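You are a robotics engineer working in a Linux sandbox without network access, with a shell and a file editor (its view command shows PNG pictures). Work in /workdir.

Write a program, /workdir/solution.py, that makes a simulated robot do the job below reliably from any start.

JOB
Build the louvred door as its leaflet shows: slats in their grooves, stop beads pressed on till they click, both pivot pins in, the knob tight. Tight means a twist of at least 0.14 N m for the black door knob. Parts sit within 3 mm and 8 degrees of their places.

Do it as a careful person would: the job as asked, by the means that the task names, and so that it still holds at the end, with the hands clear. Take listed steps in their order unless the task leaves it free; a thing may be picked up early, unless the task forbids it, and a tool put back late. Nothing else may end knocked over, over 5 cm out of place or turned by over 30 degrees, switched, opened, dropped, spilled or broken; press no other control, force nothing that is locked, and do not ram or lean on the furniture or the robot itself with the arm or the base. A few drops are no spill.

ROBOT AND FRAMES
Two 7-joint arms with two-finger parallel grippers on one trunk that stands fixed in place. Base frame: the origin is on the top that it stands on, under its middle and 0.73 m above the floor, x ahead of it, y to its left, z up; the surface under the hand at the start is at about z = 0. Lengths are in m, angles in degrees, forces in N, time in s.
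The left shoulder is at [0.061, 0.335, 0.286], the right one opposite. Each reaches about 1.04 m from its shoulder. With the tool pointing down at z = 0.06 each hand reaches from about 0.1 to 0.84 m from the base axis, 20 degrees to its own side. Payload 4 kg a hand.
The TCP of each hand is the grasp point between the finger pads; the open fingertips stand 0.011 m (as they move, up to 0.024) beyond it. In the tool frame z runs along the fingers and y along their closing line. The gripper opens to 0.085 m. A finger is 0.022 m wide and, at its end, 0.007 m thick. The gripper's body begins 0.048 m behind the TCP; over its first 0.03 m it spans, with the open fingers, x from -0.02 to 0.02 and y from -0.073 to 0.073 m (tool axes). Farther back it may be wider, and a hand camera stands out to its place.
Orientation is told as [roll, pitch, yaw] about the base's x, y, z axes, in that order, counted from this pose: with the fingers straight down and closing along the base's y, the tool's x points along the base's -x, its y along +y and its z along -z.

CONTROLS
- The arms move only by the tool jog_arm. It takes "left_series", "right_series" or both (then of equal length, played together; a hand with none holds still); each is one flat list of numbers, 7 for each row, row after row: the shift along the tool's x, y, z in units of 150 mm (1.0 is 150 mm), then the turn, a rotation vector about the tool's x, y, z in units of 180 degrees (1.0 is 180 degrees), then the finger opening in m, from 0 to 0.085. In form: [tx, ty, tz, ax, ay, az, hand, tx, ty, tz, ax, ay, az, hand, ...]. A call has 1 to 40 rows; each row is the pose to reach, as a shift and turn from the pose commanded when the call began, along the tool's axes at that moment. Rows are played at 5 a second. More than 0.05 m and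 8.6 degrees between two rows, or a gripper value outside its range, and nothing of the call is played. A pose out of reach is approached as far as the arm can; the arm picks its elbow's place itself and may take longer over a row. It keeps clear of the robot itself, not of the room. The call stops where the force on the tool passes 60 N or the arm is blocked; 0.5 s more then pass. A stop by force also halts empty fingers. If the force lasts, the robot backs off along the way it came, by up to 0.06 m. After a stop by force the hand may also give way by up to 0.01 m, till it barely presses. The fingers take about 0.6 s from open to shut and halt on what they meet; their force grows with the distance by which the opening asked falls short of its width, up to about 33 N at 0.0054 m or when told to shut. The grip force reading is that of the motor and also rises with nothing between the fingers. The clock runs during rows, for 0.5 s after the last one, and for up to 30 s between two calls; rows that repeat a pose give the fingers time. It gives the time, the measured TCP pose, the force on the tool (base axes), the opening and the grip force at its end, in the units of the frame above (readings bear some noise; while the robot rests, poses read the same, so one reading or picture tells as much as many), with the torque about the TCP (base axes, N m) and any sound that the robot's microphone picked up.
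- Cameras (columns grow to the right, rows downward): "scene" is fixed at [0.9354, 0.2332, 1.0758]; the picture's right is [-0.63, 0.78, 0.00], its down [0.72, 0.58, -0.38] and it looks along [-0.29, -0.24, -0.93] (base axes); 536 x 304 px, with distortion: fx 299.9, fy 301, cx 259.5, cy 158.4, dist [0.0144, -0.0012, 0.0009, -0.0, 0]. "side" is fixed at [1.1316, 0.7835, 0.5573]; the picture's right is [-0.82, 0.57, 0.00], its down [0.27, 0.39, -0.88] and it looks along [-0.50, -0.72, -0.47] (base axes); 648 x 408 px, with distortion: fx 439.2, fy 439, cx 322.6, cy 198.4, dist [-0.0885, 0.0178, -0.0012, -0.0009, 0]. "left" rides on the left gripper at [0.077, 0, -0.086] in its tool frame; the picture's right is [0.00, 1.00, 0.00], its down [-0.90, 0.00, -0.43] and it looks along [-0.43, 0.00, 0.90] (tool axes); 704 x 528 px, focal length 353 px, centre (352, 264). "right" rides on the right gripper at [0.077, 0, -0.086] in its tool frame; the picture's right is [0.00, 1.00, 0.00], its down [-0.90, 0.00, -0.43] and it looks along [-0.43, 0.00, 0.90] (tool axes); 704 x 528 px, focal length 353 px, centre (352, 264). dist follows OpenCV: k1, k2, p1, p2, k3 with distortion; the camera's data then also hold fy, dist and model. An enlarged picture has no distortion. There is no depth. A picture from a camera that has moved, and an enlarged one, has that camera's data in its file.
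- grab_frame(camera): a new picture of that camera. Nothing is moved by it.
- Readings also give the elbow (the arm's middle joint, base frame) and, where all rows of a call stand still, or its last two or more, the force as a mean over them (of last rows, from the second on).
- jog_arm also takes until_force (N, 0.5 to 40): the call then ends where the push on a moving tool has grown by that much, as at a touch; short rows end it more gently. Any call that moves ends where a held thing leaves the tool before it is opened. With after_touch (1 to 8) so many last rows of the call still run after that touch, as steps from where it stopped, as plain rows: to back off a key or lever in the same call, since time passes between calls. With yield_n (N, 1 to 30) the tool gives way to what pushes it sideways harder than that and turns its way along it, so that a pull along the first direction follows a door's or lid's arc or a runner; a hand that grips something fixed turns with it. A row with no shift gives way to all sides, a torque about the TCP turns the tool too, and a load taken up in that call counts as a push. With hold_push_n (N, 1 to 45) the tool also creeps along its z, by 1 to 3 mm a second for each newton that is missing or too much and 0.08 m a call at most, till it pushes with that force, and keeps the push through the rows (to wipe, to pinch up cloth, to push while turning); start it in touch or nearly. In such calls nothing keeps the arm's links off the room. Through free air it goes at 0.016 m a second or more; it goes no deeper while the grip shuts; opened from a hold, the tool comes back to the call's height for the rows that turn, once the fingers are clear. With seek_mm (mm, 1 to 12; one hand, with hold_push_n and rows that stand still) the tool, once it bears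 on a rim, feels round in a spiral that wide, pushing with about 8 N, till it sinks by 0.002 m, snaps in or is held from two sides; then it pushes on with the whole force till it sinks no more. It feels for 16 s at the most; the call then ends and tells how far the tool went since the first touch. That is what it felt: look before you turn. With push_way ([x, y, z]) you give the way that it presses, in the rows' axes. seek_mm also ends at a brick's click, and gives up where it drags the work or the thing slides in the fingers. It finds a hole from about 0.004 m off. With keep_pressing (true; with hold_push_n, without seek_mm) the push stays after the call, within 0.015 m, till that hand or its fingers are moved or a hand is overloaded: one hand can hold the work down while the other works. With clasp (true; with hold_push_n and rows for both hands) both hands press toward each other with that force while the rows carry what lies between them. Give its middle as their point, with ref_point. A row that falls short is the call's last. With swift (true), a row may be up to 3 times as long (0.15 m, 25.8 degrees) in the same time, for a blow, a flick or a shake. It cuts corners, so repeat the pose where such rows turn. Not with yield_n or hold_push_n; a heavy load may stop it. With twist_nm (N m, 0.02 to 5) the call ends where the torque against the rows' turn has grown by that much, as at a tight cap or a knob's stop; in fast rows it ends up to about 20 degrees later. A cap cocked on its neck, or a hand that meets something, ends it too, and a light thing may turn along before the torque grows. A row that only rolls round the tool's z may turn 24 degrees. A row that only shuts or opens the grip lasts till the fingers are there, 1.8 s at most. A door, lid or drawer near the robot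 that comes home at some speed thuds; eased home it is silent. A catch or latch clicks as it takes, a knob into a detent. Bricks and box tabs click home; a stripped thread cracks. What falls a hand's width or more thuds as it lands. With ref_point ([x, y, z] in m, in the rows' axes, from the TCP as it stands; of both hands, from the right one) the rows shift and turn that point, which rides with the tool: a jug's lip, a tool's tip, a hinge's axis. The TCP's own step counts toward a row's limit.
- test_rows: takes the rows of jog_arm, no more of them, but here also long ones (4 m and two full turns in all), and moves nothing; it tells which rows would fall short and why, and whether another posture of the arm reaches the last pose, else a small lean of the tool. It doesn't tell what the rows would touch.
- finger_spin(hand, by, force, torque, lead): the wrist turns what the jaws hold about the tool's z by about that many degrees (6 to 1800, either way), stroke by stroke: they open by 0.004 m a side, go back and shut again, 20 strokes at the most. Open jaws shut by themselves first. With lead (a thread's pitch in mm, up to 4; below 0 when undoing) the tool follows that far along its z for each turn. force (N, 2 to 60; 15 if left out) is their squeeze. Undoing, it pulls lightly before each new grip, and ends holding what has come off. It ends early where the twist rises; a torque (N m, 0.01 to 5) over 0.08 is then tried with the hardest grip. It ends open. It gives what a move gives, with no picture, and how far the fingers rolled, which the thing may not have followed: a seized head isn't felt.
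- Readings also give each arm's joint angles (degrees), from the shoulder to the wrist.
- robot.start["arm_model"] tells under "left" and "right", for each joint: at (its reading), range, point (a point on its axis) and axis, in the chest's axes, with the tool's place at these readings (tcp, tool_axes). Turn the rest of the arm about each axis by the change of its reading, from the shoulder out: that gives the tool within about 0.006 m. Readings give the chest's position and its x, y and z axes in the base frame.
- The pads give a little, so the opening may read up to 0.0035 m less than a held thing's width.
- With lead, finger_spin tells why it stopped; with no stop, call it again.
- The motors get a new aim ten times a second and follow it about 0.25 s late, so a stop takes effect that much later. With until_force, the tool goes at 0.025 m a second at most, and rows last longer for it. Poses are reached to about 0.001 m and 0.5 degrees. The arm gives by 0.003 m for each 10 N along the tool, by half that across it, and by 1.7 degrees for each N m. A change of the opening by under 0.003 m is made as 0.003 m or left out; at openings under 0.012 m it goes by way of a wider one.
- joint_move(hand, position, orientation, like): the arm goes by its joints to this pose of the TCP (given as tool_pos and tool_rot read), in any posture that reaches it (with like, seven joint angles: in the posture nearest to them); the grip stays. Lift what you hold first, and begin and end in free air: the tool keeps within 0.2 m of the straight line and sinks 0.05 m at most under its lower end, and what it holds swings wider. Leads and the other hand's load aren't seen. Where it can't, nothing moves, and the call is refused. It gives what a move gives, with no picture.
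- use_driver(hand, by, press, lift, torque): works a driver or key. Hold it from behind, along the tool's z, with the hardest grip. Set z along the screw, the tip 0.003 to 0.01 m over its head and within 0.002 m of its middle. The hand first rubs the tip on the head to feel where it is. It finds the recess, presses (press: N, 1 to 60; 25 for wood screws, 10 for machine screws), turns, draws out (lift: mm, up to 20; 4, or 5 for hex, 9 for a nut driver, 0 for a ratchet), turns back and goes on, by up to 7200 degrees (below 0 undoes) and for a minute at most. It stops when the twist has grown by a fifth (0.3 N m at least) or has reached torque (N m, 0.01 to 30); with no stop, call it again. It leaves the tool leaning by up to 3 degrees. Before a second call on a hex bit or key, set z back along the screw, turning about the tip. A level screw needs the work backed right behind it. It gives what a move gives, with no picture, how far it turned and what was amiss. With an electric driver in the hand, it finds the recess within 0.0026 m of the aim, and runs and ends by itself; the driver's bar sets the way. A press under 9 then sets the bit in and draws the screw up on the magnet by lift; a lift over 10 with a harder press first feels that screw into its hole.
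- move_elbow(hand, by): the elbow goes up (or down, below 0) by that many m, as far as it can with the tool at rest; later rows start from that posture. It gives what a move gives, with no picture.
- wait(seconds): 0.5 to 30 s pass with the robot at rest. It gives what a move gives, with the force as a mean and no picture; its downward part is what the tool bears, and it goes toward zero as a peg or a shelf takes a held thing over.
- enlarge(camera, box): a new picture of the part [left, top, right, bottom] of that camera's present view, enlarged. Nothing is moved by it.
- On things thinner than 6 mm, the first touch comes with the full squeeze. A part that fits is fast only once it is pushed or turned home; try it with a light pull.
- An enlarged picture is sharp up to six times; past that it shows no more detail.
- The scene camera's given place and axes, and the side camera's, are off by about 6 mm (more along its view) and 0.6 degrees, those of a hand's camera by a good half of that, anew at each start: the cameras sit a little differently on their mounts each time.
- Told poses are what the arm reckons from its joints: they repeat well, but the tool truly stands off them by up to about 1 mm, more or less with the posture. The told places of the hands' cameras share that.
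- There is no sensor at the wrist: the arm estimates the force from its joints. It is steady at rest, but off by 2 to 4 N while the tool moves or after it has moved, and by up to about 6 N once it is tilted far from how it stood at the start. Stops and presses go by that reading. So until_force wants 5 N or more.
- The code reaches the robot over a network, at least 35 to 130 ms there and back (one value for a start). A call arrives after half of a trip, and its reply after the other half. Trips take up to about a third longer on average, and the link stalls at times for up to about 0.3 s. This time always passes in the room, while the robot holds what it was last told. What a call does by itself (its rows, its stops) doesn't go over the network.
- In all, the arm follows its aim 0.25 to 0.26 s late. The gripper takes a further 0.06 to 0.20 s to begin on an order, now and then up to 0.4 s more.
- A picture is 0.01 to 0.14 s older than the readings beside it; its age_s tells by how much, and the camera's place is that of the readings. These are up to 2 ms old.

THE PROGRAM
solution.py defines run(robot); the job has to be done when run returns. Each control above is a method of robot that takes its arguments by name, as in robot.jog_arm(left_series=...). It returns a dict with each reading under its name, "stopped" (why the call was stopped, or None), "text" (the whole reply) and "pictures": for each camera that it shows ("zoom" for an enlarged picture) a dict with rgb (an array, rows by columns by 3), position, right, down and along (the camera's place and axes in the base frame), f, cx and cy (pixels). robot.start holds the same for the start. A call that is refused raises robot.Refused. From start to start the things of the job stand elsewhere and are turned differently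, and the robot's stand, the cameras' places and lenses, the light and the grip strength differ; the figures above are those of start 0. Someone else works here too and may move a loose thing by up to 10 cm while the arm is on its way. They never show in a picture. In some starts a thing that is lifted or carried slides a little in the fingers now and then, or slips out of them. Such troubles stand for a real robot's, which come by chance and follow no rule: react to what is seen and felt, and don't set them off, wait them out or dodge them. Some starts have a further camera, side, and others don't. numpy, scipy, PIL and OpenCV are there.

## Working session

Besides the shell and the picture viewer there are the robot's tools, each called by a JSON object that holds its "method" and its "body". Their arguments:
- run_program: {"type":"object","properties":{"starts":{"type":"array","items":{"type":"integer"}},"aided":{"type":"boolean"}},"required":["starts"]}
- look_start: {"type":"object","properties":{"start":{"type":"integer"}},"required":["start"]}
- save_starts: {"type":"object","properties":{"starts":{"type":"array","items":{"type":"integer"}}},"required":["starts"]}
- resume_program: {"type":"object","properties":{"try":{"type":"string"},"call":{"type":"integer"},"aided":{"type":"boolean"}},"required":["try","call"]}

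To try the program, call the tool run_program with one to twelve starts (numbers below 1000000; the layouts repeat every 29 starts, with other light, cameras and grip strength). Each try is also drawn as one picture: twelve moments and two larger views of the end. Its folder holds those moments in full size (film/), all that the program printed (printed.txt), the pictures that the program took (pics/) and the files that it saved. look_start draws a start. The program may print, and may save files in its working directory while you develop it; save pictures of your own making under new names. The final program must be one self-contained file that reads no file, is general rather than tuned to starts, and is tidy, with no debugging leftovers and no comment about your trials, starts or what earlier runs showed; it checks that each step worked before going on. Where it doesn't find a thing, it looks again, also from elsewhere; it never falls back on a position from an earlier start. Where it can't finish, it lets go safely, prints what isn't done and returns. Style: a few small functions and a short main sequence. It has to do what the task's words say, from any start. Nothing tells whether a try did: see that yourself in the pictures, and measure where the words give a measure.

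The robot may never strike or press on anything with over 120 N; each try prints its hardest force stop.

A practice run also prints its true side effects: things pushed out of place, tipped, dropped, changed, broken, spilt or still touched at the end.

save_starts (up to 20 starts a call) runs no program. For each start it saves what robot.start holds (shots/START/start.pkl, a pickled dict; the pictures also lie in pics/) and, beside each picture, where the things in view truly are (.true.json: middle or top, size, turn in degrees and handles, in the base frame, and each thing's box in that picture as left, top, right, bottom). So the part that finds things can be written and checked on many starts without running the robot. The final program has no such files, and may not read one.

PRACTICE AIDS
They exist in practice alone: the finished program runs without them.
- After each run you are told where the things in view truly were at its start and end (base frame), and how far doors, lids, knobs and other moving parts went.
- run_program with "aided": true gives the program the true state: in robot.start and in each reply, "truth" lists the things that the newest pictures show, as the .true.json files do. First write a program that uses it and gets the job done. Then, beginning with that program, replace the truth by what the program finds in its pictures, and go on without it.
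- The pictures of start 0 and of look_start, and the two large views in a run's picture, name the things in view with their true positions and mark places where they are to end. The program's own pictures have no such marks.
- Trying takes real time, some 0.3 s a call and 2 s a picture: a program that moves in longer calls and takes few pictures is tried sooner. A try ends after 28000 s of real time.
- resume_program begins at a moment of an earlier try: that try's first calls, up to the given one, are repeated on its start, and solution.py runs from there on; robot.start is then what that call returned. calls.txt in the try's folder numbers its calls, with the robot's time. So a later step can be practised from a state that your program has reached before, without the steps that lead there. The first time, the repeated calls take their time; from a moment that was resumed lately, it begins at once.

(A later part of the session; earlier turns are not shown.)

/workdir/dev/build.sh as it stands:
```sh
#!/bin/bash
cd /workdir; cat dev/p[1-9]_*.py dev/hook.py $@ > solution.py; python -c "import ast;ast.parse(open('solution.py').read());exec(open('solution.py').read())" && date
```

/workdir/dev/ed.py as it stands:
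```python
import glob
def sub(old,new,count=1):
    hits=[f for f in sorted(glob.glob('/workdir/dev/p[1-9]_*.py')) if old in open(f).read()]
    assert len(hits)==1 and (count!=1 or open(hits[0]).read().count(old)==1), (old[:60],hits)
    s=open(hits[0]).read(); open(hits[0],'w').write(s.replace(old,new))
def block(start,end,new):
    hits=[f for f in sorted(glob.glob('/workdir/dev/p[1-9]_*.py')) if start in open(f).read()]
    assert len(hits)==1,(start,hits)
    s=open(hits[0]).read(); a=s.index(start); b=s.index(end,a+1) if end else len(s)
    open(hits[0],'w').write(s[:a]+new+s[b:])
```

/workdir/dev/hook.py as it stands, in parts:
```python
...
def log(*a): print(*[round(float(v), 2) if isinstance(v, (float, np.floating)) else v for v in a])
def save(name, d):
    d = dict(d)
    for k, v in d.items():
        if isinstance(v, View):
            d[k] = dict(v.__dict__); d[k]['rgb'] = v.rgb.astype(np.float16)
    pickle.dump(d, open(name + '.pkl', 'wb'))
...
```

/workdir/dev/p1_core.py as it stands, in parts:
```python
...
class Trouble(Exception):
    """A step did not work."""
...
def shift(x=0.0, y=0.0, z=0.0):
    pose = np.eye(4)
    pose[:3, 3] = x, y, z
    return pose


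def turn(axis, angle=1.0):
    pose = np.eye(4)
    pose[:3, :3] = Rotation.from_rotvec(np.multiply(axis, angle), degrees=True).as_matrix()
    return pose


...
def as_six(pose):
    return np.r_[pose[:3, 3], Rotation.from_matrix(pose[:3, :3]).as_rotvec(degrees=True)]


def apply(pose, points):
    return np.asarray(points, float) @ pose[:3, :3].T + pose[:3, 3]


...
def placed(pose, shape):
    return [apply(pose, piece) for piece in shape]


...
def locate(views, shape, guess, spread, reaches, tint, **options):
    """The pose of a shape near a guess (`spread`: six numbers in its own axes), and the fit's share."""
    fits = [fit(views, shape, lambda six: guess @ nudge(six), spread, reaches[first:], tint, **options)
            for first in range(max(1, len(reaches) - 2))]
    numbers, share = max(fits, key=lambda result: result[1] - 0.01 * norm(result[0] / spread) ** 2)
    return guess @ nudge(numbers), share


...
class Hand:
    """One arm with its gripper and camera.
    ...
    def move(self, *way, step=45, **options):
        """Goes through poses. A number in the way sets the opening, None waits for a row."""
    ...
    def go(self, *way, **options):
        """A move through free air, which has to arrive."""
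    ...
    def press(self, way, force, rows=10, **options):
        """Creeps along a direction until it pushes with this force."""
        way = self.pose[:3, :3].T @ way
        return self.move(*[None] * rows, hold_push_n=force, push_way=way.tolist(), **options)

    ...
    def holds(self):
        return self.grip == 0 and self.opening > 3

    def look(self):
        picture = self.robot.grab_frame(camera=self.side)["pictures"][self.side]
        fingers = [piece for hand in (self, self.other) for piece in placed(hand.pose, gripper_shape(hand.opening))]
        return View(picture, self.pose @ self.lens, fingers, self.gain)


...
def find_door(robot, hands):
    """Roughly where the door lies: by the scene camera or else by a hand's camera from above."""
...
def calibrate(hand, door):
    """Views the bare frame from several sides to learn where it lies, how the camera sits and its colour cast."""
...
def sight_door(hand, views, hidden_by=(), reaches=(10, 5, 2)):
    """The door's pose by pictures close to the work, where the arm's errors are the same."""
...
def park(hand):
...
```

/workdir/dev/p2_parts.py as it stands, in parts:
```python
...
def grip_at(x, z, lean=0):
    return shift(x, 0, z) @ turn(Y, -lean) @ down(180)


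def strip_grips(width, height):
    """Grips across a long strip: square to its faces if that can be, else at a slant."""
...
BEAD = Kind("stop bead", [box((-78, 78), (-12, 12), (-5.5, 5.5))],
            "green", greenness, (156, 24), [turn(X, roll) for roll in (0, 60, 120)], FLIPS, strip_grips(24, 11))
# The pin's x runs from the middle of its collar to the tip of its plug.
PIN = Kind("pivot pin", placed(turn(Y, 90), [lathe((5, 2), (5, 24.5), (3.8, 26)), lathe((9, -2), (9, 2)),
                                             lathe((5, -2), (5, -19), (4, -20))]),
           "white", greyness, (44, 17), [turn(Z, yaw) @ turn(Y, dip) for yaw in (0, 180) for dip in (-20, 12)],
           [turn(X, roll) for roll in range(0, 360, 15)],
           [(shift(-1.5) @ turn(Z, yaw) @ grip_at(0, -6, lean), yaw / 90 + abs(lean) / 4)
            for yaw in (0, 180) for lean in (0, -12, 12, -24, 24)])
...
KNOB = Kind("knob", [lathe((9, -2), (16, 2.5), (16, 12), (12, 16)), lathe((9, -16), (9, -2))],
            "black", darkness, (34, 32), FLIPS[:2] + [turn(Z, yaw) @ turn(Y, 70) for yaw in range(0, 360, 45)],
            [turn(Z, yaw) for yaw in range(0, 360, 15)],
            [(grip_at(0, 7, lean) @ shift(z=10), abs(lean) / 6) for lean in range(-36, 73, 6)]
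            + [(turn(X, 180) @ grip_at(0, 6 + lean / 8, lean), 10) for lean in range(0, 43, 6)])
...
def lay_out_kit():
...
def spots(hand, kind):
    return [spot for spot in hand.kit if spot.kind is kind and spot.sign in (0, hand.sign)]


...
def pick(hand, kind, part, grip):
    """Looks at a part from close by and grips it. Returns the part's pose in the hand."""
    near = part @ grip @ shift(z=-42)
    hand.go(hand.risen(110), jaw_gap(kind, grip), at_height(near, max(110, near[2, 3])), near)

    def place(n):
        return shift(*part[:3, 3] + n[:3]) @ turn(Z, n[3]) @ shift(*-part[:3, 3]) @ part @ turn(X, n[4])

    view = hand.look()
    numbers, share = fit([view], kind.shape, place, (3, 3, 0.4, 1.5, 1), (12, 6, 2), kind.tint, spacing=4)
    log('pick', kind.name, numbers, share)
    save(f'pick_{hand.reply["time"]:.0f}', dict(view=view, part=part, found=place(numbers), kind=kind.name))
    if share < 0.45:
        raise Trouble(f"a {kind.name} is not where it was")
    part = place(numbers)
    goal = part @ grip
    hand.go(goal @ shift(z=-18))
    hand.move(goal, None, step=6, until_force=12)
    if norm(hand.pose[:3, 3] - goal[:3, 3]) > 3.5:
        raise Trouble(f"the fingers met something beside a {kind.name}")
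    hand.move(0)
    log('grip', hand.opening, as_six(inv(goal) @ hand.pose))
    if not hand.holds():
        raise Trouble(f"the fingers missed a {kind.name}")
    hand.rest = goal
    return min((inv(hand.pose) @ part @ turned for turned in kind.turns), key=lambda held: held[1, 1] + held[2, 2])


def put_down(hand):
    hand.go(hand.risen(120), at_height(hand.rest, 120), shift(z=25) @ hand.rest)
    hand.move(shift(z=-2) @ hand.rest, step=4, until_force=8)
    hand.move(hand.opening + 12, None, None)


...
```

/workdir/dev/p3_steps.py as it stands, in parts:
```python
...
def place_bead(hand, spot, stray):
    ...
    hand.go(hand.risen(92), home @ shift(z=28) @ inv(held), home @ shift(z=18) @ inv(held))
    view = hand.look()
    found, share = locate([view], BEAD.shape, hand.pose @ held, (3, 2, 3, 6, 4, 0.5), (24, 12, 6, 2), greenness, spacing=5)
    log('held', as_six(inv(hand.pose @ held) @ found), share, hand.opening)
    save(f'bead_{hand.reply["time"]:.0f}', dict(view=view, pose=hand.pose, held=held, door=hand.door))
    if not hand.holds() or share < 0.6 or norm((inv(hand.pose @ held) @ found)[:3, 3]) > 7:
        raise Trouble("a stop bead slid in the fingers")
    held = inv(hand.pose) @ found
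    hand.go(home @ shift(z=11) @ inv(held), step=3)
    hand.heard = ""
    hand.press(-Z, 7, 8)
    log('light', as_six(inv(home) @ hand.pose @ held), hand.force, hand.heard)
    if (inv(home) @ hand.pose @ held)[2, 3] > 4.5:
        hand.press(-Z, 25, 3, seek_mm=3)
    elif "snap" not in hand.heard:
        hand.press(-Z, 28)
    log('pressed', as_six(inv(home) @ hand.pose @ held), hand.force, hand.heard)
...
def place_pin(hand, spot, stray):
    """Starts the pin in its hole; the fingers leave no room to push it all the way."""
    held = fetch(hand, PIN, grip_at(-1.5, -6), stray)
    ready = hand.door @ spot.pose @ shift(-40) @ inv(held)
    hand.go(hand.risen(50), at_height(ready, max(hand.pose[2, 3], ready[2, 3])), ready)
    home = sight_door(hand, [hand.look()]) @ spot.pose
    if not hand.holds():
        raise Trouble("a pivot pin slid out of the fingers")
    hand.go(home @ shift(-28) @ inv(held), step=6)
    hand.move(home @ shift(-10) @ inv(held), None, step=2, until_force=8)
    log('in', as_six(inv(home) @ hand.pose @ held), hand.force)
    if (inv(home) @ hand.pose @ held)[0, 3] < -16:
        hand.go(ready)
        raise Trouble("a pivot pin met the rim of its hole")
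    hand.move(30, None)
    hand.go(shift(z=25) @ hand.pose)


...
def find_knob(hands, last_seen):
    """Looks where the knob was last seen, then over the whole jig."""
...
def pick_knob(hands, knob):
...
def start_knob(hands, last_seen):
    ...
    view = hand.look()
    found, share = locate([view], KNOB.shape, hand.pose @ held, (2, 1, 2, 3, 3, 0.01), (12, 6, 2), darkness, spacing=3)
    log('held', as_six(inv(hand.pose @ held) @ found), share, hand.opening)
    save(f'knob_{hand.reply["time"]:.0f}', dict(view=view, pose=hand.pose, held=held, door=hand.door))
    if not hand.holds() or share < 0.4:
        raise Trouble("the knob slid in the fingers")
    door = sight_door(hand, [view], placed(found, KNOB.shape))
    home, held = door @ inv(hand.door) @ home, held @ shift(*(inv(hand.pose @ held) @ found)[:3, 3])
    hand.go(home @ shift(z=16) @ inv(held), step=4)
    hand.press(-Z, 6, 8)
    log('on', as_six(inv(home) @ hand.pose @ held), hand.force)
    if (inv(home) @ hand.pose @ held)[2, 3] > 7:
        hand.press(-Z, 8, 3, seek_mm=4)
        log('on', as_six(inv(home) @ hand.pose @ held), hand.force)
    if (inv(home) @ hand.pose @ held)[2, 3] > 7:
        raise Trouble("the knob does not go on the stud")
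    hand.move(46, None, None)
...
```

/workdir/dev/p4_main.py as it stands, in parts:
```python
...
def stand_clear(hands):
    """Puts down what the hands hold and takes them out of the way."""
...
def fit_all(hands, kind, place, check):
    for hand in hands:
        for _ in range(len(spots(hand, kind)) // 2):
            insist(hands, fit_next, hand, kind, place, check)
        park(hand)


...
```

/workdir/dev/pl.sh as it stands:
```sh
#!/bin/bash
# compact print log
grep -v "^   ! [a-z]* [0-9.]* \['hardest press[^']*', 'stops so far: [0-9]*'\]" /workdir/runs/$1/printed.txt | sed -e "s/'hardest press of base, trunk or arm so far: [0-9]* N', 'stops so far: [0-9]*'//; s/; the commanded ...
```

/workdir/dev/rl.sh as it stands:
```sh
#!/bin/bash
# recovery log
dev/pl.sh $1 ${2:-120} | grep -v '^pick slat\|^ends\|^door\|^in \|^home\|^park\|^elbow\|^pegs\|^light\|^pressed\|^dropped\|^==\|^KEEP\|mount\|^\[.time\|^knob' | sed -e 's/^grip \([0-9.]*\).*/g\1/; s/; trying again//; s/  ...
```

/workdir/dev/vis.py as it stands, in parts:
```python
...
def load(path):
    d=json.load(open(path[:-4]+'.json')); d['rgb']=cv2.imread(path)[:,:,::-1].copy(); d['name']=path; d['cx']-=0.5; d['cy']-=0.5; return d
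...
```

```bash
cd /workdir
python - <<'E'
import sys; sys.path.insert(0,'dev')
from ed import *
sub('''FLIPS, strip_grips(24, 11))''','''FLIPS,
            strip_grips(24, 11) + [(turn(X, roll) @ grip_at(x, 0.3), 14) for roll in (-10, 10) for x in (0, -30, 30)])''')
sub('''def put_down(hand):''','''def see_held(hand, kind, held, spread):
    """How a part sits in the fingers now, with the picture that shows it."""
    view = hand.look()
    found, share = locate([view], kind.shape, hand.pose @ held, spread, (24, 12, 6, 2), kind.tint, spacing=4)
    log('held', kind.name, as_six(inv(hand.pose @ held) @ found), share, hand.opening)
    save(f'held_{hand.reply["time"]:.0f}', dict(view=view, pose=hand.pose, held=held, door=hand.door, kind=kind.name))
    if not hand.holds() or share < 0.5 or norm((inv(hand.pose @ held) @ found)[:3, 3]) > 7:
        raise Trouble(f"a {kind.name} slid in the fingers")
    return inv(hand.pose) @ found, view


def put_down(hand):''')
block('''    view = hand.look()
    found, share = locate([view], BEAD.shape, hand.pose @ held''','''    hand.go(home @ shift(z=11)''','''    held, _ = see_held(hand, BEAD, held, (3, 2, 3, 6, 4, 0.5))
''')
block('''    view = hand.look()
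    found, share = locate([view], KNOB.shape, hand.pose @ held''','''    hand.go(home @ shift(z=16)''','''    seen, view = see_held(hand, KNOB, held, (2, 1, 2, 3, 3, 0.01))
    home = sight_door(hand, [view], placed(hand.pose @ seen, KNOB.shape)) @ inv(hand.door) @ home
    held = held @ shift(*(inv(held) @ seen)[:3, 3])
''')
block('''    home = sight_door(hand, [hand.look()]) @ spot.pose
    if not hand.holds():''','''    hand.go(home @ shift(-28)''','''    seen, view = see_held(hand, PIN, held, (1.5, 0.3, 1.5, 0.01, 8, 1))
    home = sight_door(hand, [view]) @ spot.pose
    if abs(apply(inv(held) @ seen, 26 * X)[2]) > 1.5:
        hand.rest, held = hand.rest @ held @ inv(seen), seen
''')
E
cat > dev/drop.py <<'E'


# dev only: drop parts on purpose
_pick, _dropped, _rng = pick, {}, None
DROP = {'slat': 0.5, 'stop bead': 1.0, 'pivot pin': 1.0, 'knob': 0.6}
_fresh = [True]
def pick(hand, kind, part, grip):
    global _rng
    if _rng is None: _rng = np.random.default_rng(int(abs(hand.lens[0, 3]) * 1e4))
    held = _pick(hand, kind, part, grip)
    if _fresh[0] and not hand.other.holds():
        _fresh[0] = False
        if _rng.random() < DROP[kind.name]:
            up, side = _rng.uniform(40, 75), _rng.uniform(0, 1) ** 2 * 15
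            to = hand.door[:3, 3] - hand.pose[:3, 3]; to[2] = 0
            hand.move(shift(z=up) @ hand.pose, shift(*Z * up + side * to / norm(to)) @ hand.pose, hand.opening + 7, None, None)
            hand.move(0)
            print('DROPPED', kind.name, round(up), round(side))
            raise Trouble('dropped')
    return held
_insist = insist
def insist(hands, step, *args, tries=6):
    _fresh[0] = True
    try:
        _insist(hands, step, *args, tries=min(tries, 4))
    except Trouble as t:
        print('GAVE UP', t); stand_clear(hands)
        if step is fit_next:
            next(s for s in spots(args[0], args[1]) if s.in_door and not s.filled).filled = True
E
cat > dev/nos.py <<'E'


def build(robot, hands):
    door = find_door(robot, hands)
    for hand in hands:
        calibrate(hand, door)
        park(hand)
    knob = hands[0].door @ shift(170, 80)
    _fresh[0] = False
    _insist(hands, clear_knob_away_, hands, knob)
    fit_all(hands, BEAD, place_bead, check_bead)
    fit_all(hands, PIN, place_pin, pin_gap)
    insist(hands, press_pins, hands, tries=2)
def clear_knob_away_(hands, knob):
    k = find_knob(hands, knob)
    x, y, _ = (inv(hands[0].door) @ k)[:3, 3]
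    if min(np.hypot(x - a, abs(y) - b) for a, b in ((180, 125), (180, 320), (95, 235), (100, 280), (105, 335))) < 62:
        hand, held = pick_knob(hands, k)
        hand.rest = shift(*apply(hand.door, (-150, hand.sign * 0 - 330, 16)) - k[:3, 3]) @ hand.rest
        put_down(hand); park(hand)
E
cat >> dev/hook.py <<'E'
_run = run
def run(robot):
    import sys, io
    out, sys.stdout = sys.stdout, open('log.txt', 'w', buffering=1)
    try: _run(robot)
    finally:
        sys.stdout = out
        print(''.join(l for l in open('log.txt') if l.startswith(('The door', 'Not fin', 'GAVE'))))
E
sed -i 's#runs/$1/printed.txt#runs/$1/log.txt#' dev/pl.sh; sed -i "s#grep -v '^pick slat#grep -v '^swing\\\\|^pick slat#" dev/rl.sh; cat dev/rl.sh; dev/build.sh dev/drop.py dev/nos.py
```

```text
#!/bin/bash
# recovery log
dev/pl.sh $1 ${2:-120} | grep -v '^swing\|^pick slat\|^ends\|^door\|^in \|^home\|^park\|^elbow\|^pegs\|^light\|^pressed\|^dropped\|^==\|^KEEP\|mount\|^\[.time\|^knob' | sed -e 's/^grip \([0-9.]*\).*/g\1/; s/; trying again//; s/  */ /g; s/^search //; s/pivot //; s/stop bead/bead/' | awk '/^g[0-9]/{printf "%s ",$0;next}{print}'
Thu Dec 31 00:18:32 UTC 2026
```

{"method": "run_program", "body": {"starts": [0,1,4,6]}}

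```text
start 0: the program ran to its end; ended at 762 s after 455 calls; force stops 0; side effects: none; picture: runs/023_start0/film.png
truly, at the start (base frame, m): white louvre slat middle [0.555, -0.196, 0.028], turned 180.0 degrees; white louvre slat middle [0.555, -0.226, 0.028], turned 180.0 degrees; white louvre slat middle [0.555, -0.256, 0.028], turned 180.0 degrees; white louvre slat middle [0.555, -0.286, 0.028], turned 180.0 degrees; white louvre slat middle [0.555, -0.316, 0.028], turned 180.0 degrees; white louvre slat middle [0.555, -0.346, 0.028], turned 180.0 degrees; white louvre slat middle [0.555, 0.316, 0.028], turned 180.0 degrees; white louvre slat middle [0.555, 0.346, 0.028], turned 180.0 degrees; white louvre slat middle [0.555, 0.376, 0.028], turned 180.0 degrees; white louvre slat middle [0.555, 0.406, 0.028], turned 180.0 degrees; white louvre slat middle [0.555, 0.436, 0.028], turned 180.0 degrees; white louvre slat middle [0.555, 0.466, 0.028], turned 180.0 degrees; pivot pin middle [0.691, -0.274, 0.029], turned 0.0 degrees; pivot pin middle [0.691, 0.394, 0.029], turned 180.0 degrees; green stop bead middle [0.765, -0.26, 0.025], turned 90.0 degrees; green stop bead middle [0.765, -0.065, 0.025], turned 90.0 degrees
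truly, at the end (base frame, m): white louvre slat middle [0.555, -0.196, 0.028], turned -180.0 degrees; white louvre slat middle [0.555, -0.226, 0.028], turned -180.0 degrees; white louvre slat middle [0.555, -0.256, 0.028], turned -180.0 degrees; white louvre slat middle [0.554, -0.286, 0.028], turned -180.0 degrees; white louvre slat middle [0.555, -0.316, 0.028], turned -180.0 degrees; white louvre slat middle [0.555, -0.346, 0.028], turned -180.0 degrees; white louvre slat middle [0.555, 0.316, 0.028], turned -180.0 degrees; white louvre slat middle [0.555, 0.346, 0.028], turned -180.0 degrees; white louvre slat middle [0.555, 0.376, 0.028], turned -180.0 degrees; white louvre slat middle [0.555, 0.406, 0.028], turned -180.0 degrees; white louvre slat middle [0.555, 0.436, 0.028], turned -180.0 degrees; white louvre slat middle [0.555, 0.466, 0.028], turned -180.0 degrees; pivot pin middle [0.648, -0.27, 0.021], turned -172.0 degrees; pivot pin middle [0.675, 0.277, 0.042], turned 178.0 degrees; green stop bead middle [0.667, -0.037, 0.066], turned 90.0 degrees; green stop bead middle [0.501, -0.036, 0.066], turned 90.0 degrees
GAVE UP a pivot pin is lost or cannot be gripped
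GAVE UP a pivot pin is not in its hole
The door is built.

start 1: the program ran to its end; ended at 731 s after 434 calls; force stops 0; side effects: none; picture: runs/023_start1/film.png
truly, at the start (base frame, m): white louvre slat middle [0.505, -0.246, 0.028], turned -180.0 degrees; white louvre slat middle [0.505, -0.276, 0.028], turned -180.0 degrees; white louvre slat middle [0.505, -0.306, 0.028], turned -180.0 degrees; white louvre slat middle [0.505, -0.336, 0.028], turned -180.0 degrees; white louvre slat middle [0.505, -0.366, 0.028], turned -180.0 degrees; white louvre slat middle [0.505, -0.396, 0.028], turned -180.0 degrees; white louvre slat middle [0.505, 0.266, 0.028], turned -180.0 degrees; white louvre slat middle [0.505, 0.296, 0.028], turned -180.0 degrees; white louvre slat middle [0.505, 0.326, 0.028], turned -180.0 degrees; white louvre slat middle [0.505, 0.356, 0.028], turned -180.0 degrees; white louvre slat middle [0.505, 0.386, 0.028], turned -180.0 degrees; white louvre slat middle [0.505, 0.416, 0.028], turned -180.0 degrees; pivot pin middle [0.641, -0.324, 0.029], turned 0.0 degrees; pivot pin middle [0.641, 0.344, 0.029], turned 180.0 degrees; green stop bead middle [0.715, -0.31, 0.025], turned 90.0 degrees; green stop bead middle [0.715, -0.115, 0.025], turned 90.0 degrees
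truly, at the end (base frame, m): white louvre slat middle [0.505, -0.246, 0.028], turned -180.0 degrees; white louvre slat middle [0.505, -0.276, 0.028], turned -180.0 degrees; white louvre slat middle [0.505, -0.306, 0.028], turned -180.0 degrees; white louvre slat middle [0.505, -0.336, 0.028], turned -180.0 degrees; white louvre slat middle [0.505, -0.366, 0.028], turned -180.0 degrees; white louvre slat middle [0.505, -0.396, 0.028], turned -180.0 degrees; white louvre slat middle [0.505, 0.266, 0.028], turned -180.0 degrees; white louvre slat middle [0.505, 0.296, 0.028], turned -180.0 degrees; white louvre slat middle [0.505, 0.326, 0.028], turned -180.0 degrees; white louvre slat middle [0.505, 0.356, 0.028], turned -180.0 degrees; white louvre slat middle [0.505, 0.386, 0.028], turned -180.0 degrees; white louvre slat middle [0.505, 0.416, 0.028], turned -180.0 degrees; pivot pin middle [0.71, -0.294, 0.021], turned 99.0 degrees; pivot pin middle [0.64, 0.338, 0.026], turned -65.0 degrees; green stop bead middle [0.618, -0.086, 0.066], turned 90.0 degrees; green stop bead middle [0.452, -0.086, 0.066], turned 90.0 degrees
GAVE UP a pivot pin is lost or cannot be gripped
GAVE UP a pivot pin is lost or cannot be gripped
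GAVE UP a pivot pin is not in its hole
The door is built.

start 4: the program ran to its end; ended at 941 s after 533 calls; force stops 0; side effects: none; picture: runs/023_start4/film.png
truly, at the start (base frame, m): white louvre slat middle [0.505, -0.146, 0.028], turned 180.0 degrees; white louvre slat middle [0.505, -0.176, 0.028], turned 180.0 degrees; white louvre slat middle [0.505, -0.206, 0.028], turned 180.0 degrees; white louvre slat middle [0.505, -0.236, 0.028], turned 180.0 degrees; white louvre slat middle [0.505, -0.266, 0.028], turned 180.0 degrees; white louvre slat middle [0.505, -0.296, 0.028], turned 180.0 degrees; white louvre slat middle [0.505, 0.366, 0.028], turned 180.0 degrees; white louvre slat middle [0.505, 0.396, 0.028], turned 180.0 degrees; white louvre slat middle [0.505, 0.426, 0.028], turned 180.0 degrees; white louvre slat middle [0.505, 0.456, 0.028], turned 180.0 degrees; white louvre slat middle [0.505, 0.486, 0.028], turned 180.0 degrees; white louvre slat middle [0.505, 0.516, 0.028], turned 180.0 degrees; pivot pin middle [0.641, -0.224, 0.029], turned 0.0 degrees; pivot pin middle [0.641, 0.444, 0.029], turned 180.0 degrees; green stop bead middle [0.715, -0.21, 0.025], turned 90.0 degrees; green stop bead middle [0.715, -0.015, 0.025], turned 90.0 degrees
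truly, at the end (base frame, m): white louvre slat middle [0.506, -0.144, 0.028], turned 180.0 degrees; white louvre slat middle [0.506, -0.174, 0.028], turned 180.0 degrees; white louvre slat middle [0.506, -0.204, 0.028], turned 180.0 degrees; white louvre slat middle [0.507, -0.234, 0.028], turned 180.0 degrees; white louvre slat middle [0.507, -0.264, 0.028], turned 180.0 degrees; white louvre slat middle [0.507, -0.294, 0.028], turned 180.0 degrees; white louvre slat middle [0.505, 0.368, 0.028], turned 180.0 degrees; white louvre slat middle [0.505, 0.398, 0.028], turned 180.0 degrees; white louvre slat middle [0.505, 0.428, 0.028], turned 180.0 degrees; white louvre slat middle [0.505, 0.458, 0.028], turned 180.0 degrees; white louvre slat middle [0.505, 0.488, 0.028], turned 180.0 degrees; white louvre slat middle [0.505, 0.518, 0.028], turned 180.0 degrees; pivot pin middle [0.641, -0.227, 0.029], turned 0.0 degrees; pivot pin middle [0.641, 0.445, 0.029], turned -1.0 degrees; green stop bead middle [0.619, 0.018, 0.066], turned 90.0 degrees; green stop bead middle [0.453, 0.017, 0.066], turned 90.0 degrees
GAVE UP a pivot pin met the rim of its hole
GAVE UP a pivot pin met the rim of its hole
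GAVE UP a pivot pin is not in its hole
The door is built.

start 6: the program ran to its end; ended at 875 s after 485 calls; force stops 0; side effects: none; picture: runs/023_start6/film.png
truly, at the start (base frame, m): white louvre slat middle [0.605, -0.296, 0.028], turned -178.0 degrees; white louvre slat middle [0.605, -0.326, 0.028], turned -178.0 degrees; white louvre slat middle [0.605, -0.356, 0.028], turned -178.0 degrees; white louvre slat middle [0.605, -0.386, 0.028], turned -178.0 degrees; white louvre slat middle [0.605, -0.416, 0.028], turned -178.0 degrees; white louvre slat middle [0.605, -0.446, 0.028], turned -178.0 degrees; white louvre slat middle [0.605, 0.216, 0.028], turned -178.0 degrees; white louvre slat middle [0.605, 0.246, 0.028], turned -178.0 degrees; white louvre slat middle [0.605, 0.276, 0.028], turned -178.0 degrees; white louvre slat middle [0.605, 0.306, 0.028], turned -178.0 degrees; white louvre slat middle [0.605, 0.336, 0.028], turned -178.0 degrees; white louvre slat middle [0.605, 0.366, 0.028], turned -178.0 degrees; pivot pin middle [0.741, -0.374, 0.029], turned 0.0 degrees; pivot pin middle [0.741, 0.294, 0.029], turned 180.0 degrees; green stop bead middle [0.815, -0.36, 0.025], turned 90.0 degrees; green stop bead middle [0.815, -0.165, 0.025], turned 90.0 degrees
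truly, at the end (base frame, m): white louvre slat middle [0.605, -0.296, 0.028], turned -179.0 degrees; white louvre slat middle [0.605, -0.326, 0.028], turned -179.0 degrees; white louvre slat middle [0.605, -0.356, 0.028], turned -179.0 degrees; white louvre slat middle [0.605, -0.386, 0.028], turned -179.0 degrees; white louvre slat middle [0.605, -0.416, 0.028], turned -179.0 degrees; white louvre slat middle [0.605, -0.446, 0.028], turned -179.0 degrees; white louvre slat middle [0.605, 0.216, 0.028], turned -179.0 degrees; white louvre slat middle [0.605, 0.246, 0.028], turned -179.0 degrees; white louvre slat middle [0.605, 0.276, 0.028], turned -179.0 degrees; white louvre slat middle [0.605, 0.306, 0.028], turned -179.0 degrees; white louvre slat middle [0.605, 0.336, 0.028], turned -179.0 degrees; white louvre slat middle [0.605, 0.366, 0.028], turned -179.0 degrees; pivot pin middle [0.724, -0.248, 0.043], turned 10.0 degrees; pivot pin middle [0.725, 0.167, 0.043], turned -177.0 degrees; green stop bead middle [0.551, -0.137, 0.066], turned 90.0 degrees; green stop bead middle [0.838, -0.159, 0.022], turned 90.0 degrees
GAVE UP a stop bead is lost or cannot be gripped
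GAVE UP a stop bead is lost or cannot be gripped
The door is built.
```

```bash
cd /workdir; for s in 0 1 4 6; do echo "--- $s"; dev/rl.sh 023_start$s 110 | grep -v "^g[0-9.]* *$\|^lies\|held bead\|^pick bead" | cut -c1-100 | awk '!(/^pin (180 380|-20 330|160 130)/ && n++>5)' | head -60; done
```

```text
--- 0
knob 170.0 80.0 [ 272.59 -24.05 15.19 126.68 -126.7 2.44] 0.9
g24.3 DROPPED bead 47 1
bead 130 180 [186.95 123.67 24.88 2.67 -1.44 -92.8 ] 0.89
g24.0 DROPPED bead 64 1
bead 130 180 [179.47 317.97 26.1 1.73 -2.79 -89.86] 0.89
g25.3 DROPPED bead 64 7
bead 130 180 [ 192.79 -120.54 25.05 -4.44 -4.06 91.29] 0.92
g24.3 DROPPED bead 41 7
bead 130 180 [ 178.16 -312.75 25.51 0.03 -1.1 92.79] 0.92
pick pin [-0.56 -0.6 0.84 -0.14 -0.07] 0.85
g17.6 DROPPED pin 68 5
pin 100 300 [101.33 331.28 24.15 -16.89 -16.89 -71.44] 0.82
pick pin [-0.54 0.36 0.64 0.07 0.04] 0.78
 ! left 462.3 ["stopped in row 5 (left hand): the force on the tool changed by as much as was asked]
the fingers met something beside a pin
pin 100 300 [101.49 331.41 24.67 -16.72 -16.72 -72.07] 0.84
pick pin [-0.51 0.32 0.37 0.61 -0.02] 0.81
 ! left 499.5 ["stopped in row 5 (left hand): the force on the tool changed by as much as was asked]
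the fingers met something beside a pin
pin 100 300 [101.34 331.48 25.33 -16.77 -16.77 -71.53] 0.84
pick pin [-0.25 0.1 0.32 -0.23 -0.01] 0.79
g17.6 held pin [ 0.48 -0.14 -0.06 -0. -3.02 -1.7 ] 0.86 17.6
pin [-10.37 0.49 -1.14 -0. -1.42 -1.08] 0.79
pick pin [-0.27 0.32 0.15 0.39 -0.16] 0.76
g17.6 DROPPED pin 57 5
pin 100 300 [ 63.5 -332.68 21.67 -10.03 7.28 98.41] 0.83
pick pin [-0.24 0.1 -0.12 0.01 -0.1 ] 0.79
 ! right 620.9 ["stopped in row 4 (right hand): the force on the tool changed by as much as was aske
the fingers met something beside a pin
pin 100 300 [ 63.36 -332.43 21.99 -7.59 11.59 98.33] 0.86
a pin is lost or cannot be gripped
pin 100 300 [ 63.34 -332.64 21.85 -6.73 11.65 98.18] 0.83
GAVE UP a pin is lost or cannot be gripped
pin [-10.64 0.5 -0.96 -0. 0.57 -0.86] 0.71
pin [-0.62 -0.04 0. -0. -0.02 0.08] 0.1
a pin is not in its hole
pin [-10.54 0.43 -0.75 -0. -0.92 -0.95] 0.69
pin [-0.69 -0.03 0. -0. -0.03 0.13] 0.06
GAVE UP a pin is not in its hole
The door is built.
--- 1
knob 170.0 80.0 [187.84 -7.51 25.94 -1.37 1.37 71.56] 0.92
g23.9 DROPPED bead 56 2
bead 130 180 [177.52 122.55 24.01 0.51 -0.27 -89.03] 0.92
g23.9 DROPPED bead 52 6
bead 130 180 [174.66 313.45 24.96 -0.89 0.89 -92.14] 0.93
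g23.9 DROPPED bead 44 2
bead 130 180 [ 176.52 -122.9 26.06 -0.46 0.51 91.35] 0.87
g23.9 DROPPED bead 41 13
bead 130 180 [ 172.57 -306.36 25.67 1.91 0.19 89.22] 0.89
pick pin [-0.76 -0.79 0.36 -0.19 0.03] 0.92
g17.7 DROPPED pin 73 5
pin 100 300 [104.94 331.04 24.81 -19.2 -19.2 -90.81] 0.85
a pin is lost or cannot be gripped
pin 100 300 [105.08 330.8 23.74 -19. -19. -90.92] 0.86
a pin is lost or cannot be gripped
pin 100 300 [106.29 332.4 32.72 3.9 5.8 -95.91] 0.56
pin 180 380 [104.98 330.7 24.11 -20.23 -20.23 -90.54] 0.89
GAVE UP a pin is lost or cannot be gripped
pick pin [-0.77 0.02 -0.12 0.1 -0.02] 0.77
g17.7 DROPPED pin 74 13
pin 100 300 [ 176.77 -303. 21.61 14.76 0.31 -152.73] 0.93
a pin is lost or cannot be gripped
pin 100 300 [ 176.92 -303.1 21.99 15.13 0.36 -152.94] 0.9
a pin is lost or cannot be gripped
pin 100 300 [ 176.9 -302.87 22.12 15.93 -0.85 -152.51] 0.93
GAVE UP a pin is lost or cannot be gripped
pin [-0.85 -0.04 0. 0. -0.17 0.04] 0.18
a pin is not in its hole
pin [-0.82 0.02 0. -0. -0.13 -0.04] 0.17
GAVE UP a pin is not in its hole
The door is built.
--- 4
knob 170.0 80.0 [174.51 -0.68 26.12 -1.23 3.01 75.92] 0.92
g24.0 DROPPED bead 42 2
bead 130 180 [177.95 123.32 25.49 0.85 0. -88.25] 0.91
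g24.0 DROPPED bead 62 1
bead 130 180 [178.42 318.06 26.13 0.27 -1.35 -90.12] 0.9
g24.5 DROPPED bead 53 2
bead 130 180 [ 187.49 -124.73 24.67 -1.93 -1.76 93.89] 0.95
g24.0 DROPPED bead 42 0
bead 130 180 [ 180.49 -320.83 24.53 0.54 0.32 92.26] 0.94
pick pin [-0.44 -0.5 0.78 -0.29 -0.05] 0.76
g17.7 DROPPED pin 66 5
pin 100 300 [104.86 333.83 30.21 0.44 0.44 -91.86] 0.81
pick pin [-0.21 -0.13 0.89 0.37 0. ] 0.72
g17.7 held pin [ 0.63 0.43 1.44 0. -2. 1.55] 0.75 17.7
 ! left 487.4 ["stopped in row 10 (left hand): the force on the tool changed by as much as was asked
a pin met the rim of its hole
pin 100 300 [104.8 334.41 29.55 0.78 0.4 -91.8 ] 0.77
pick pin [-0.2 -0. 0.89 0.39 0.06] 0.75
g17.7 held pin [ 0.44 0.5 1.73 0. -2.36 0.74] 0.74 17.7
 ! left 556.4 ["stopped in row 8 (left hand): the force on the tool changed by as much as was asked]
a pin met the rim of its hole
pin 100 300 [104.91 335.32 29.59 -0.46 -0.13 -92.15] 0.76
pick pin [-0.23 -0.47 0.92 0.18 0.03] 0.74
g17.7 held pin [ 0.18 0.27 0.35 0. -1.19 1.23] 0.79 17.7
 ! left 627.6 ["stopped in row 8 (left hand): the force on the tool changed by as much as was asked]
GAVE UP a pin met the rim of its hole
pick pin [-0.68 0.63 -0.25 0.2 0.13] 0.64
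g17.7 DROPPED pin 68 13
pin 100 300 [ 173.78 -327. 22.89 5.62 15.28 -22.96] 0.68
pick pin [-0.1 0.69 -0.29 0.38 0.05] 0.48
g17.7 held pin [ 0.4 -0.06 0.74 0. -12.01 -1.39] 0.65 17.7
 ! right 729.8 ["stopped in row 9 (right hand): the force on the tool changed by as much as was aske
a pin met the rim of its hole
 ! right 746.4 ["stopped in row 7 (right hand): the force on the tool changed by as much as was aske
pin 100 300 [ 104.08 -338.4 27.88 2.88 -2.88 89.14] 0.7
pick pin [ 0.87 0.05 -0.25 0.68 0.07] 0.56
g17.7 held pin [ 0.75 -0.35 1.53 0. -4.22 0.07] 0.62 17.7
 ! right 801.2 ["stopped in row 8 (right hand): the force on the tool changed by as much as was aske
a pin met the rim of its hole
 ! right 817.7 ["stopped in row 7 (right hand): the force on the tool changed by as much as was aske
pin 100 300 [ 104.33 -338.99 28.24 2.79 -2.83 90.51] 0.69
pick pin [ 0.51 0.25 -0.29 0.08 0.05] 0.6
g18.0 held pin [ 0.92 -0.18 0.72 0. -4.16 0.64] 0.69 17.7
 ! right 872.4 ["stopped in row 9 (right hand): the force on the tool changed by as much as was aske
GAVE UP a pin met the rim of its hole
 ! right 888.9 ["stopped in row 7 (right hand): the force on the tool changed by as much as was aske
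pin [-4.14 0. 0. -0. -0.05 0. ] 0.15
a pin is not in its hole
pin [-4.36 0.02 0. -0. -0.05 -0.01] 0.12
GAVE UP a pin is not in its hole
The door is built.
--- 6
knob 170.0 80.0 [178.52 179.49 22.72 -6.99 81.55 5.17] 0.01
knob 170 80 [ 101.67 -253.28 27.24 -1.03 1.2 64.44] 0.92
pick knob [-0.01 0.3 -0.48 -0.13 0.23] 0.96
g31.7 pick bead [-0.15 -0.05 0.51 0.04 -0.15] 0.98
g25.6 DROPPED bead 72 0
bead 130 180 [282.33 120.62 5.72 0.66 0.57 -86.46] 0.92
bead 130 180 [ 283.41 120.6 3.94 129.78 -122.49 -2.42] 0.93
a bead is lost or cannot be gripped
bead 130 180 [ 282.4 120.84 5.55 130.99 -123.05 -1.7 ] 0.92
a bead is lost or cannot be gripped
bead 130 180 [283.52 120.62 4.23 -1.24 0.99 -86.76] 0.93
a bead is lost or cannot be gripped
bead 130 180 [282.61 120.96 5.89 0.65 -0.36 -86.7 ] 0.93
GAVE UP a bead is lost or cannot be gripped
g25.3 DROPPED bead 57 11
bead 130 180 [ 202.16 -119.43 21.95 111.78 -111.7 -27.24] 0.95
bead 130 180 [ 202.34 -119.69 23.6 111.22 -111.42 -27.49] 0.91
a bead is lost or cannot be gripped
bead 130 180 [ 202.51 -119.25 21.82 112.02 -111.54 -27.7 ] 0.95
a bead is lost or cannot be gripped
bead 130 180 [ 202.33 -119.42 22.39 111.42 -111.37 -27.52] 0.9
a bead is lost or cannot be gripped
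bead 130 180 [ 202.59 -118.9 20.66 112.22 -111.74 -27.62] 0.94
GAVE UP a bead is lost or cannot be gripped
pick pin [-0.31 -0.69 0.86 -0.32 -0.02] 0.78
g17.6 DROPPED pin 50 2
pin 100 300 [105. 333.52 29.43 0.13 0.13 -90.2 ] 0.88
pick pin [-0.05 -0.23 0.89 -0.29 0.03] 0.81
g17.6 held pin [-0.34 0.78 0.73 0. -1.05 0.91] 0.83 17.6
pin [-12.28 -0.28 -0.72 -0. 0.03 -0.15] 0.55
pick pin [-0.69 0.46 0.14 0.16 -0.02] 0.75
g17.6 DROPPED pin 69 1
pin 100 300 [ 105. -333.28 28.52 4. -4. 89.78] 0.84
pick pin [-0.21 0.03 0.16 0.41 -0.01] 0.85
g17.6 held pin [-0.33 0.07 -0.5 -0. -2.04 -0.78] 0.68 17.6
pin [-10.58 -0.32 -0.4 -0. 0.19 0.3 ] 0.39
pin [-14.18 -0.2 -0.42 0. 0.7 0.29] 0.61
pin [-10.41 -0.31 -0.41 0. 0.01 0.65] 0.38
pushed [array([-26.77, 1.45, -3.99]), array([-23.27, 0.03, -4.7 ])] [array([-3.4, 18.5, 4.6]), array
pin [-0.48 0.22 -0.67 -0. -1.37 -0.31] 0.67
pin [-0.41 0.4 -0.72 0. -1.14 -0.67] 0.65
The door is built.
```

```bash
cd /workdir; grep -h "^in " runs/023_start[046]/log.txt | cut -c1-100; for r in runs/022_start* runs/018_start[49]; do grep -h -A1 "^in " $r/printed.txt | grep "^in" | tail -2 | cut -c1-100; done; grep -h "^pin \[" runs/022_start*/printed.txt | awk '{printf "%s %s | ", $2,$NF}'
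```

```text
in [-9.74  0.31  1.07 -0.09 -0.5  -0.11] [1.2 3.2 3.8]
in [-16.66  -0.08   1.23   0.11   0.01  -0.29] [-0.3 -1.6  0.2]
in [-21.78   0.03  -0.32  -0.23   0.14   0.34] [-0.1 -0.9  0.9]
in [-18.88  -0.32   0.98   0.03   0.     0.35] [-1.8 -0.5  1.4]
in [-19.32  -1.29   0.6   -0.19   0.58  -0.2 ] [ 0.5 -2.5 -1. ]
in [-22.85  -0.4   -0.1   -0.03   0.28  -0.1 ] [-0.9 -2.1 -1.1]
in [-17.84  -0.34  -0.3   -0.22   0.25  -0.22] [-0.1 -1.3 -1.5]
in [-9.63  0.12  0.68 -0.28 -0.3   0.1 ] [-0.2  1.1  3.9]
in [-9.97 -0.21  0.41 -0.01  0.    0.06] [-0.2 -0.3  1.2]
in [-9.93  0.01  0.13 -0.01  0.01  0.03] [1.3 1.6 2.3]
in [-9.3  -0.48  0.71  0.09  0.1   0.05] [ 0.6 -0.4 -0.1]
in [-10.39   0.17   0.12  -0.09   0.1   -0.01] [ 0.6  1.7 -0.2]
in [-9.45 -0.05  0.43  0.05  0.   -0.2 ] [-1.2 -1.7 -0.3]
in [-10.62   0.18   0.64   0.1    0.     0.01] [-2.2  0.3  2.9]
in [-9.54  0.13  0.72 -0.05 -0.4   0.23] [-0.3 -0.8 -0.7]
in [-9.48 -0.26  0.62  0.    0.    0.37] [2.5 0.  0. ]
in [-9.96 -0.19  0.06  0.18 -0.3  -0.01] [0.5 0.8 1.8]
in [-9.51  0.04  0.72  0.01  0.01 -0.19] [-1.5 -0.4  4.1]
in [-10.6    0.09   0.36  -0.09   0.1   -0.17] [-1.  -0.1  0.8]
in [-9.55 -0.04  0.51 -0.03  0.   -0.01] [ 1.7  0.5 -1.2]
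in [-10.42  -0.19   0.66  -0.1    0.     0.07] [-0.4 -3.1  2.8]
in [-10.69   0.29   0.19  -0.03   0.    -0.14] [-2.   2.   3.8]
in [-9.62  0.08  0.49  0.12  0.2   0.08] [-1.7 -0.5  1. ]
in [-9.5   0.27  0.67 -0.07 -0.2  -0.23] [-0.1  1.4  0.7]
in [-10.04  -0.18  -0.09   0.08  -0.3   -0.05] [ 0.1 -1.2  0.5]
[-10.64 0.67 | [-10.44 0.52 | [-10.58 0.76 | [-10.37 0.64 | [-0.59 0.85 | [-0.57 0.52 | [-10.87 0.47 | [-10.4 0.59 | [-12.44 0.57 | [-10.45 0.51 | [-0.88 0.73 | [-0.42 0.54 | [-10.88 0.68 | [-11.15 0.61 | [-10.99 0.64 | [-11.34 0.47 | [-0.69 0.9 | [-0.4 0.52 | [-10.79 0.64 | [-10.55 0.47 | [-10.92 0.69 | [-10.7 0.58 | [-0.93 0.85 | [-0.43 0.46 | [-10.32 0.7 | [-10.48 0.32 | [-10.41 0.74 | [-10.39 0.39 | [-0.58 0.87 | [-0.82 0.54 | [-11.08 0.59 | [-11.14 0.53 | [-10.94 0.6 | [-11.11 0.52 | [-0.87 0.57 | [-0.59 0.48 | 
```

```bash
cd /workdir; grep -A1 "stopped in row \(8\|9\|10\) " runs/023_start4/log.txt | cut -c1-420 | head -9; grep -B3 -A3 "met the rim" runs/017_start4/printed.txt | cut -c1-200 | head -20; grep "^door" runs/023_start4/log.txt | tail -22 | cut -c1-60; grep "^pushed" runs/018_start4/printed.txt runs/022*/printed.txt | cut -c1-220
```

```text
   ! left 487.4 ["stopped in row 10 (left hand): the force on the tool changed by as much as was asked; the commanded pose now lies on the row's line, as far along as the tool got"] [-0.3 -1.6  0.2] [-8.5, 50.3, -16.1, 78.5, 17.7, 53.7, 78.8]
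in [-16.66  -0.08   1.23   0.11   0.01  -0.29] [-0.3 -1.6  0.2]
--
   ! left 556.4 ["stopped in row 8 (left hand): the force on the tool changed by as much as was asked; the commanded pose now lies on the row's line, as far along as the tool got"] [-0.1 -0.9  0.9] [-8.0, 50.5, -15.1, 78.1, 17.7, 53.9, 77.9]
in [-21.78   0.03  -0.32  -0.23   0.14   0.34] [-0.1 -0.9  0.9]
--
   ! left 627.6 ["stopped in row 8 (left hand): the force on the tool changed by as much as was asked; the commanded pose now lies on the row's line, as far along as the tool got"] [-1.8 -0.5  1.4] [-8.9, 50.2, -14.9, 78.0, 14.3, 53.7, 80.5]
in [-18.88  -0.32   0.98   0.03   0.     0.35] [-1.8 -0.5  1.4]
--
door [-0.02 -0.07 -0.09  0.   -0.05 -0.05] 0.9
door [ 0.02  0.09 -0.18 -0.01 -0.02  0.05] 0.89
door [-0.2  -0.05 -0.01 -0.02 -0.04  0.08] 0.88
door [-0.13 -0.4   0.02 -0.01  0.01 -0.11] 0.89
door [-0.21 -0.46  0.24 -0.01 -0.   -0.1 ] 0.87
door [ 0.44  0.31  0.5  -0.01 -0.01  0.15] 0.88
door [ 0.19 -0.16 -0.56 -0.   -0.01  0.15] 0.85
door [-0.09 -0.81 -0.08 -0.01  0.   -0.03] 0.89
door [-0.2  -0.8  -0.34 -0.   -0.   -0.01] 0.85
door [ 0.33 -0.85 -0.19 -0.01  0.   -0.14] 0.9
door [ 0.41 -0.98 -0.55 -0.   -0.   -0.12] 0.86
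door [ 0.02 -1.38  0.09 -0.    0.01 -0.34] 0.84
door [ 0.32 -0.58 -0.07  0.   -0.   -0.19] 0.98
door [-0.1   1.01  0.04 -0.01  0.01  0.18] 0.86
door [ 0.79  2.03  0.24 -0.   -0.    0.13] 0.99
door [ 0.06  0.88  0.06 -0.    0.01  0.18] 0.83
door [ 1.45  0.19  0.01 -0.    0.    0.15] 0.35
door [ 0.4  -0.05  0.    0.    0.    0.28] 0.84
door [ 0.41 -0.1   0.    0.    0.    0.32] 0.85
runs/018_start4/printed.txt:pushed [array([-23.54,  -0.25,  -4.79]), array([-22.08,  -1.12,  -4.99])] [array([-3.1, 14.9,  3. ]), array([ -3.2, -16.9,   2.9])] [10.0, 10.0]  None
runs/022_start36/printed.txt:pushed [array([-21.9 ,  -0.25,  -4.89]), array([-20.18,  -1.26,  -4.99])] [array([-1.8, 15.6,  3.4]), array([ -3.1, -12.8,   1.7])] [9.9, 9.9]  None
runs/022_start39/printed.txt:pushed [array([-23.27,   1.96,  -5.69]), array([-22.63,  -0.15,  -4.99])] [array([-0.4, 16.4,  2.3]), array([ -4.3, -14.1,   2.1])] [9.9, 9.9]  None
runs/022_start41/printed.txt:pushed [array([-22.77,   0.03,  -5.09]), array([-22.6 ,  -1.21,  -4.89])] [array([-3.8, 12.5,  1.2]), array([ -2.9, -13.3,   1.6])] [9.6, 10.0]  None
runs/022_start48/printed.txt:pushed [array([-21.06,   0.37,  -4.5 ]), array([-21.24,  -0.08,  -5.39])] [array([-1.3, 12.7,  4. ]), array([ -2.8, -12.5,   1.8])] [10.0, 10.0]  None
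runs/022_start54/printed.txt:pushed [array([-20.98,   0.12,  -5.4 ]), array([-23.23,  -1.3 ,  -4.49])] [array([-3.4, 11.7,  4.9]), array([ -2.3, -14.9,   3.4])] [10.0, 9.6]  None
runs/022_start56/printed.txt:pushed [array([-21.97,  -0.41,  -5.18]), array([-21.87,  -0.97,  -4.99])] [array([-2.8, 14.9,  2.1]), array([ -3.4, -14.9,   2.1])] [10.1, 10.1]  None
```

```bash
cd /workdir; grep -n " 55[0-9]\.\| 62[0-9]\." runs/023_start4/calls.txt | head -12; ls runs/023_start4/held*; cat > dev/run_h.py <<'E'


def _run(robot):
    s0 = pickle.load(open('/workdir/shots/0/start.pkl', 'rb'))
    robot.start.setdefault('arm_model', s0['arm_model'])
    robot.start['pictures'] = {**s0['pictures'], **robot.start.get('pictures', {})}
    hand = Hand(robot, 'left', lay_out_kit()); hand.grip = 0
    import glob
    f = max((f for f in glob.glob('/workdir/runs/023_start4/held_*') if int(f.split('_')[-1][:-4]) < robot.start['time']), key=lambda f: int(f.split('_')[-1][:-4]))
    d = pickle.load(open(f, 'rb'))
    home = d['door'] @ next(s for s in spots(hand, PIN) if s.in_door).pose
    print('GAVE', as_six(inv(home) @ hand.pose @ d['held']), hand.force)
    r = hand.press(home[:3, 0], 7, 3, seek_mm=3)
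    print('GAVE', as_six(inv(home) @ hand.pose @ d['held']), hand.force, r['time'], r['stopped'])
    hand.move(30, None); hand.go(shift(z=25) @ hand.pose)
E
dev/build.sh dev/run_h.py
```

```text
315:315 550.7 s jog_arm
316:316 552.3 s jog_arm
317:317 552.5 s grab_frame
318:318 554.0 s jog_arm
319:319 556.4 s jog_arm
320:320 557.4 s jog_arm
321:321 558.4 s jog_arm
322:322 559.4 s jog_arm
352:352 620.9 s jog_arm
353:353 622.2 s jog_arm
354:354 623.8 s jog_arm
355:355 623.9 s grab_frame
runs/023_start4/held_183.pkl
runs/023_start4/held_256.pkl
runs/023_start4/held_338.pkl
runs/023_start4/held_409.pkl
runs/023_start4/held_483.pkl
runs/023_start4/held_552.pkl
runs/023_start4/held_624.pkl
runs/023_start4/held_726.pkl
runs/023_start4/held_797.pkl
runs/023_start4/held_868.pkl
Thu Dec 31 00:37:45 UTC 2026
```

{"method": "resume_program", "body": {"try": "023_start4", "call": 319}}

```text
start 4: the program ran to its end; ended at 564 s after 3 calls; force stops 0; side effects: none; picture: runs/024_start4/film.png
truly, at the start (base frame, m): white louvre slat middle [0.505, -0.146, 0.028], turned 180.0 degrees; white louvre slat middle [0.505, -0.176, 0.028], turned 180.0 degrees; white louvre slat middle [0.505, -0.206, 0.028], turned 180.0 degrees; white louvre slat middle [0.505, -0.236, 0.028], turned 180.0 degrees; white louvre slat middle [0.505, -0.266, 0.028], turned 180.0 degrees; white louvre slat middle [0.505, -0.296, 0.028], turned 180.0 degrees; white louvre slat middle [0.505, 0.366, 0.028], turned 180.0 degrees; white louvre slat middle [0.505, 0.396, 0.028], turned 180.0 degrees; white louvre slat middle [0.505, 0.426, 0.028], turned 180.0 degrees; white louvre slat middle [0.505, 0.456, 0.028], turned 180.0 degrees; white louvre slat middle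 [0.505, 0.486, 0.028], turned 180.0 degrees; white louvre slat middle [0.505, 0.516, 0.028], turned 180.0 degrees; pivot pin middle [0.641, -0.224, 0.029], turned 0.0 degrees; pivot pin middle [0.641, 0.444, 0.029], turned 180.0 degrees; green stop bead middle [0.715, -0.21, 0.025], turned 90.0 degrees; green stop bead middle [0.715, -0.015, 0.025], turned 90.0 degrees
truly, at the end (base frame, m): white louvre slat middle [0.505, -0.146, 0.028], turned -180.0 degrees; white louvre slat middle [0.505, -0.176, 0.028], turned -180.0 degrees; white louvre slat middle [0.505, -0.206, 0.028], turned -180.0 degrees; white louvre slat middle [0.505, -0.236, 0.028], turned -180.0 degrees; white louvre slat middle [0.505, -0.266, 0.028], turned -180.0 degrees; white louvre slat middle [0.505, -0.296, 0.028], turned -180.0 degrees; white louvre slat middle [0.505, 0.366, 0.028], turned -180.0 degrees; white louvre slat middle [0.505, 0.396, 0.028], turned -180.0 degrees; white louvre slat middle [0.505, 0.426, 0.028], turned -180.0 degrees; white louvre slat middle [0.505, 0.456, 0.028], turned -180.0 degrees; white louvre slat middle [0.505, 0.486, 0.028], turned -180.0 degrees; white louvre slat middle [0.505, 0.516, 0.028], turned -180.0 degrees; pivot pin middle [0.641, -0.224, 0.029], turned 0.0 degrees; pivot pin middle [0.626, 0.325, 0.042], turned -2.0 degrees; green stop bead middle [0.618, 0.013, 0.066], turned 90.0 degrees; green stop bead middle [0.452, 0.013, 0.066], turned 90.0 degrees
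GAVE [-21.48  -0.63  -2.38  -0.24   2.5   -0.41] [-0.1 -0.9  0.9]
GAVE [-6.31 -0.07  1.12 -0.14  2.6  -0.31] [0.1 1.4 1.5] 561.6 stopped in row 3 (left hand): it sank and bears again, or is held from two sides; the commanded pose is now the measured one
```

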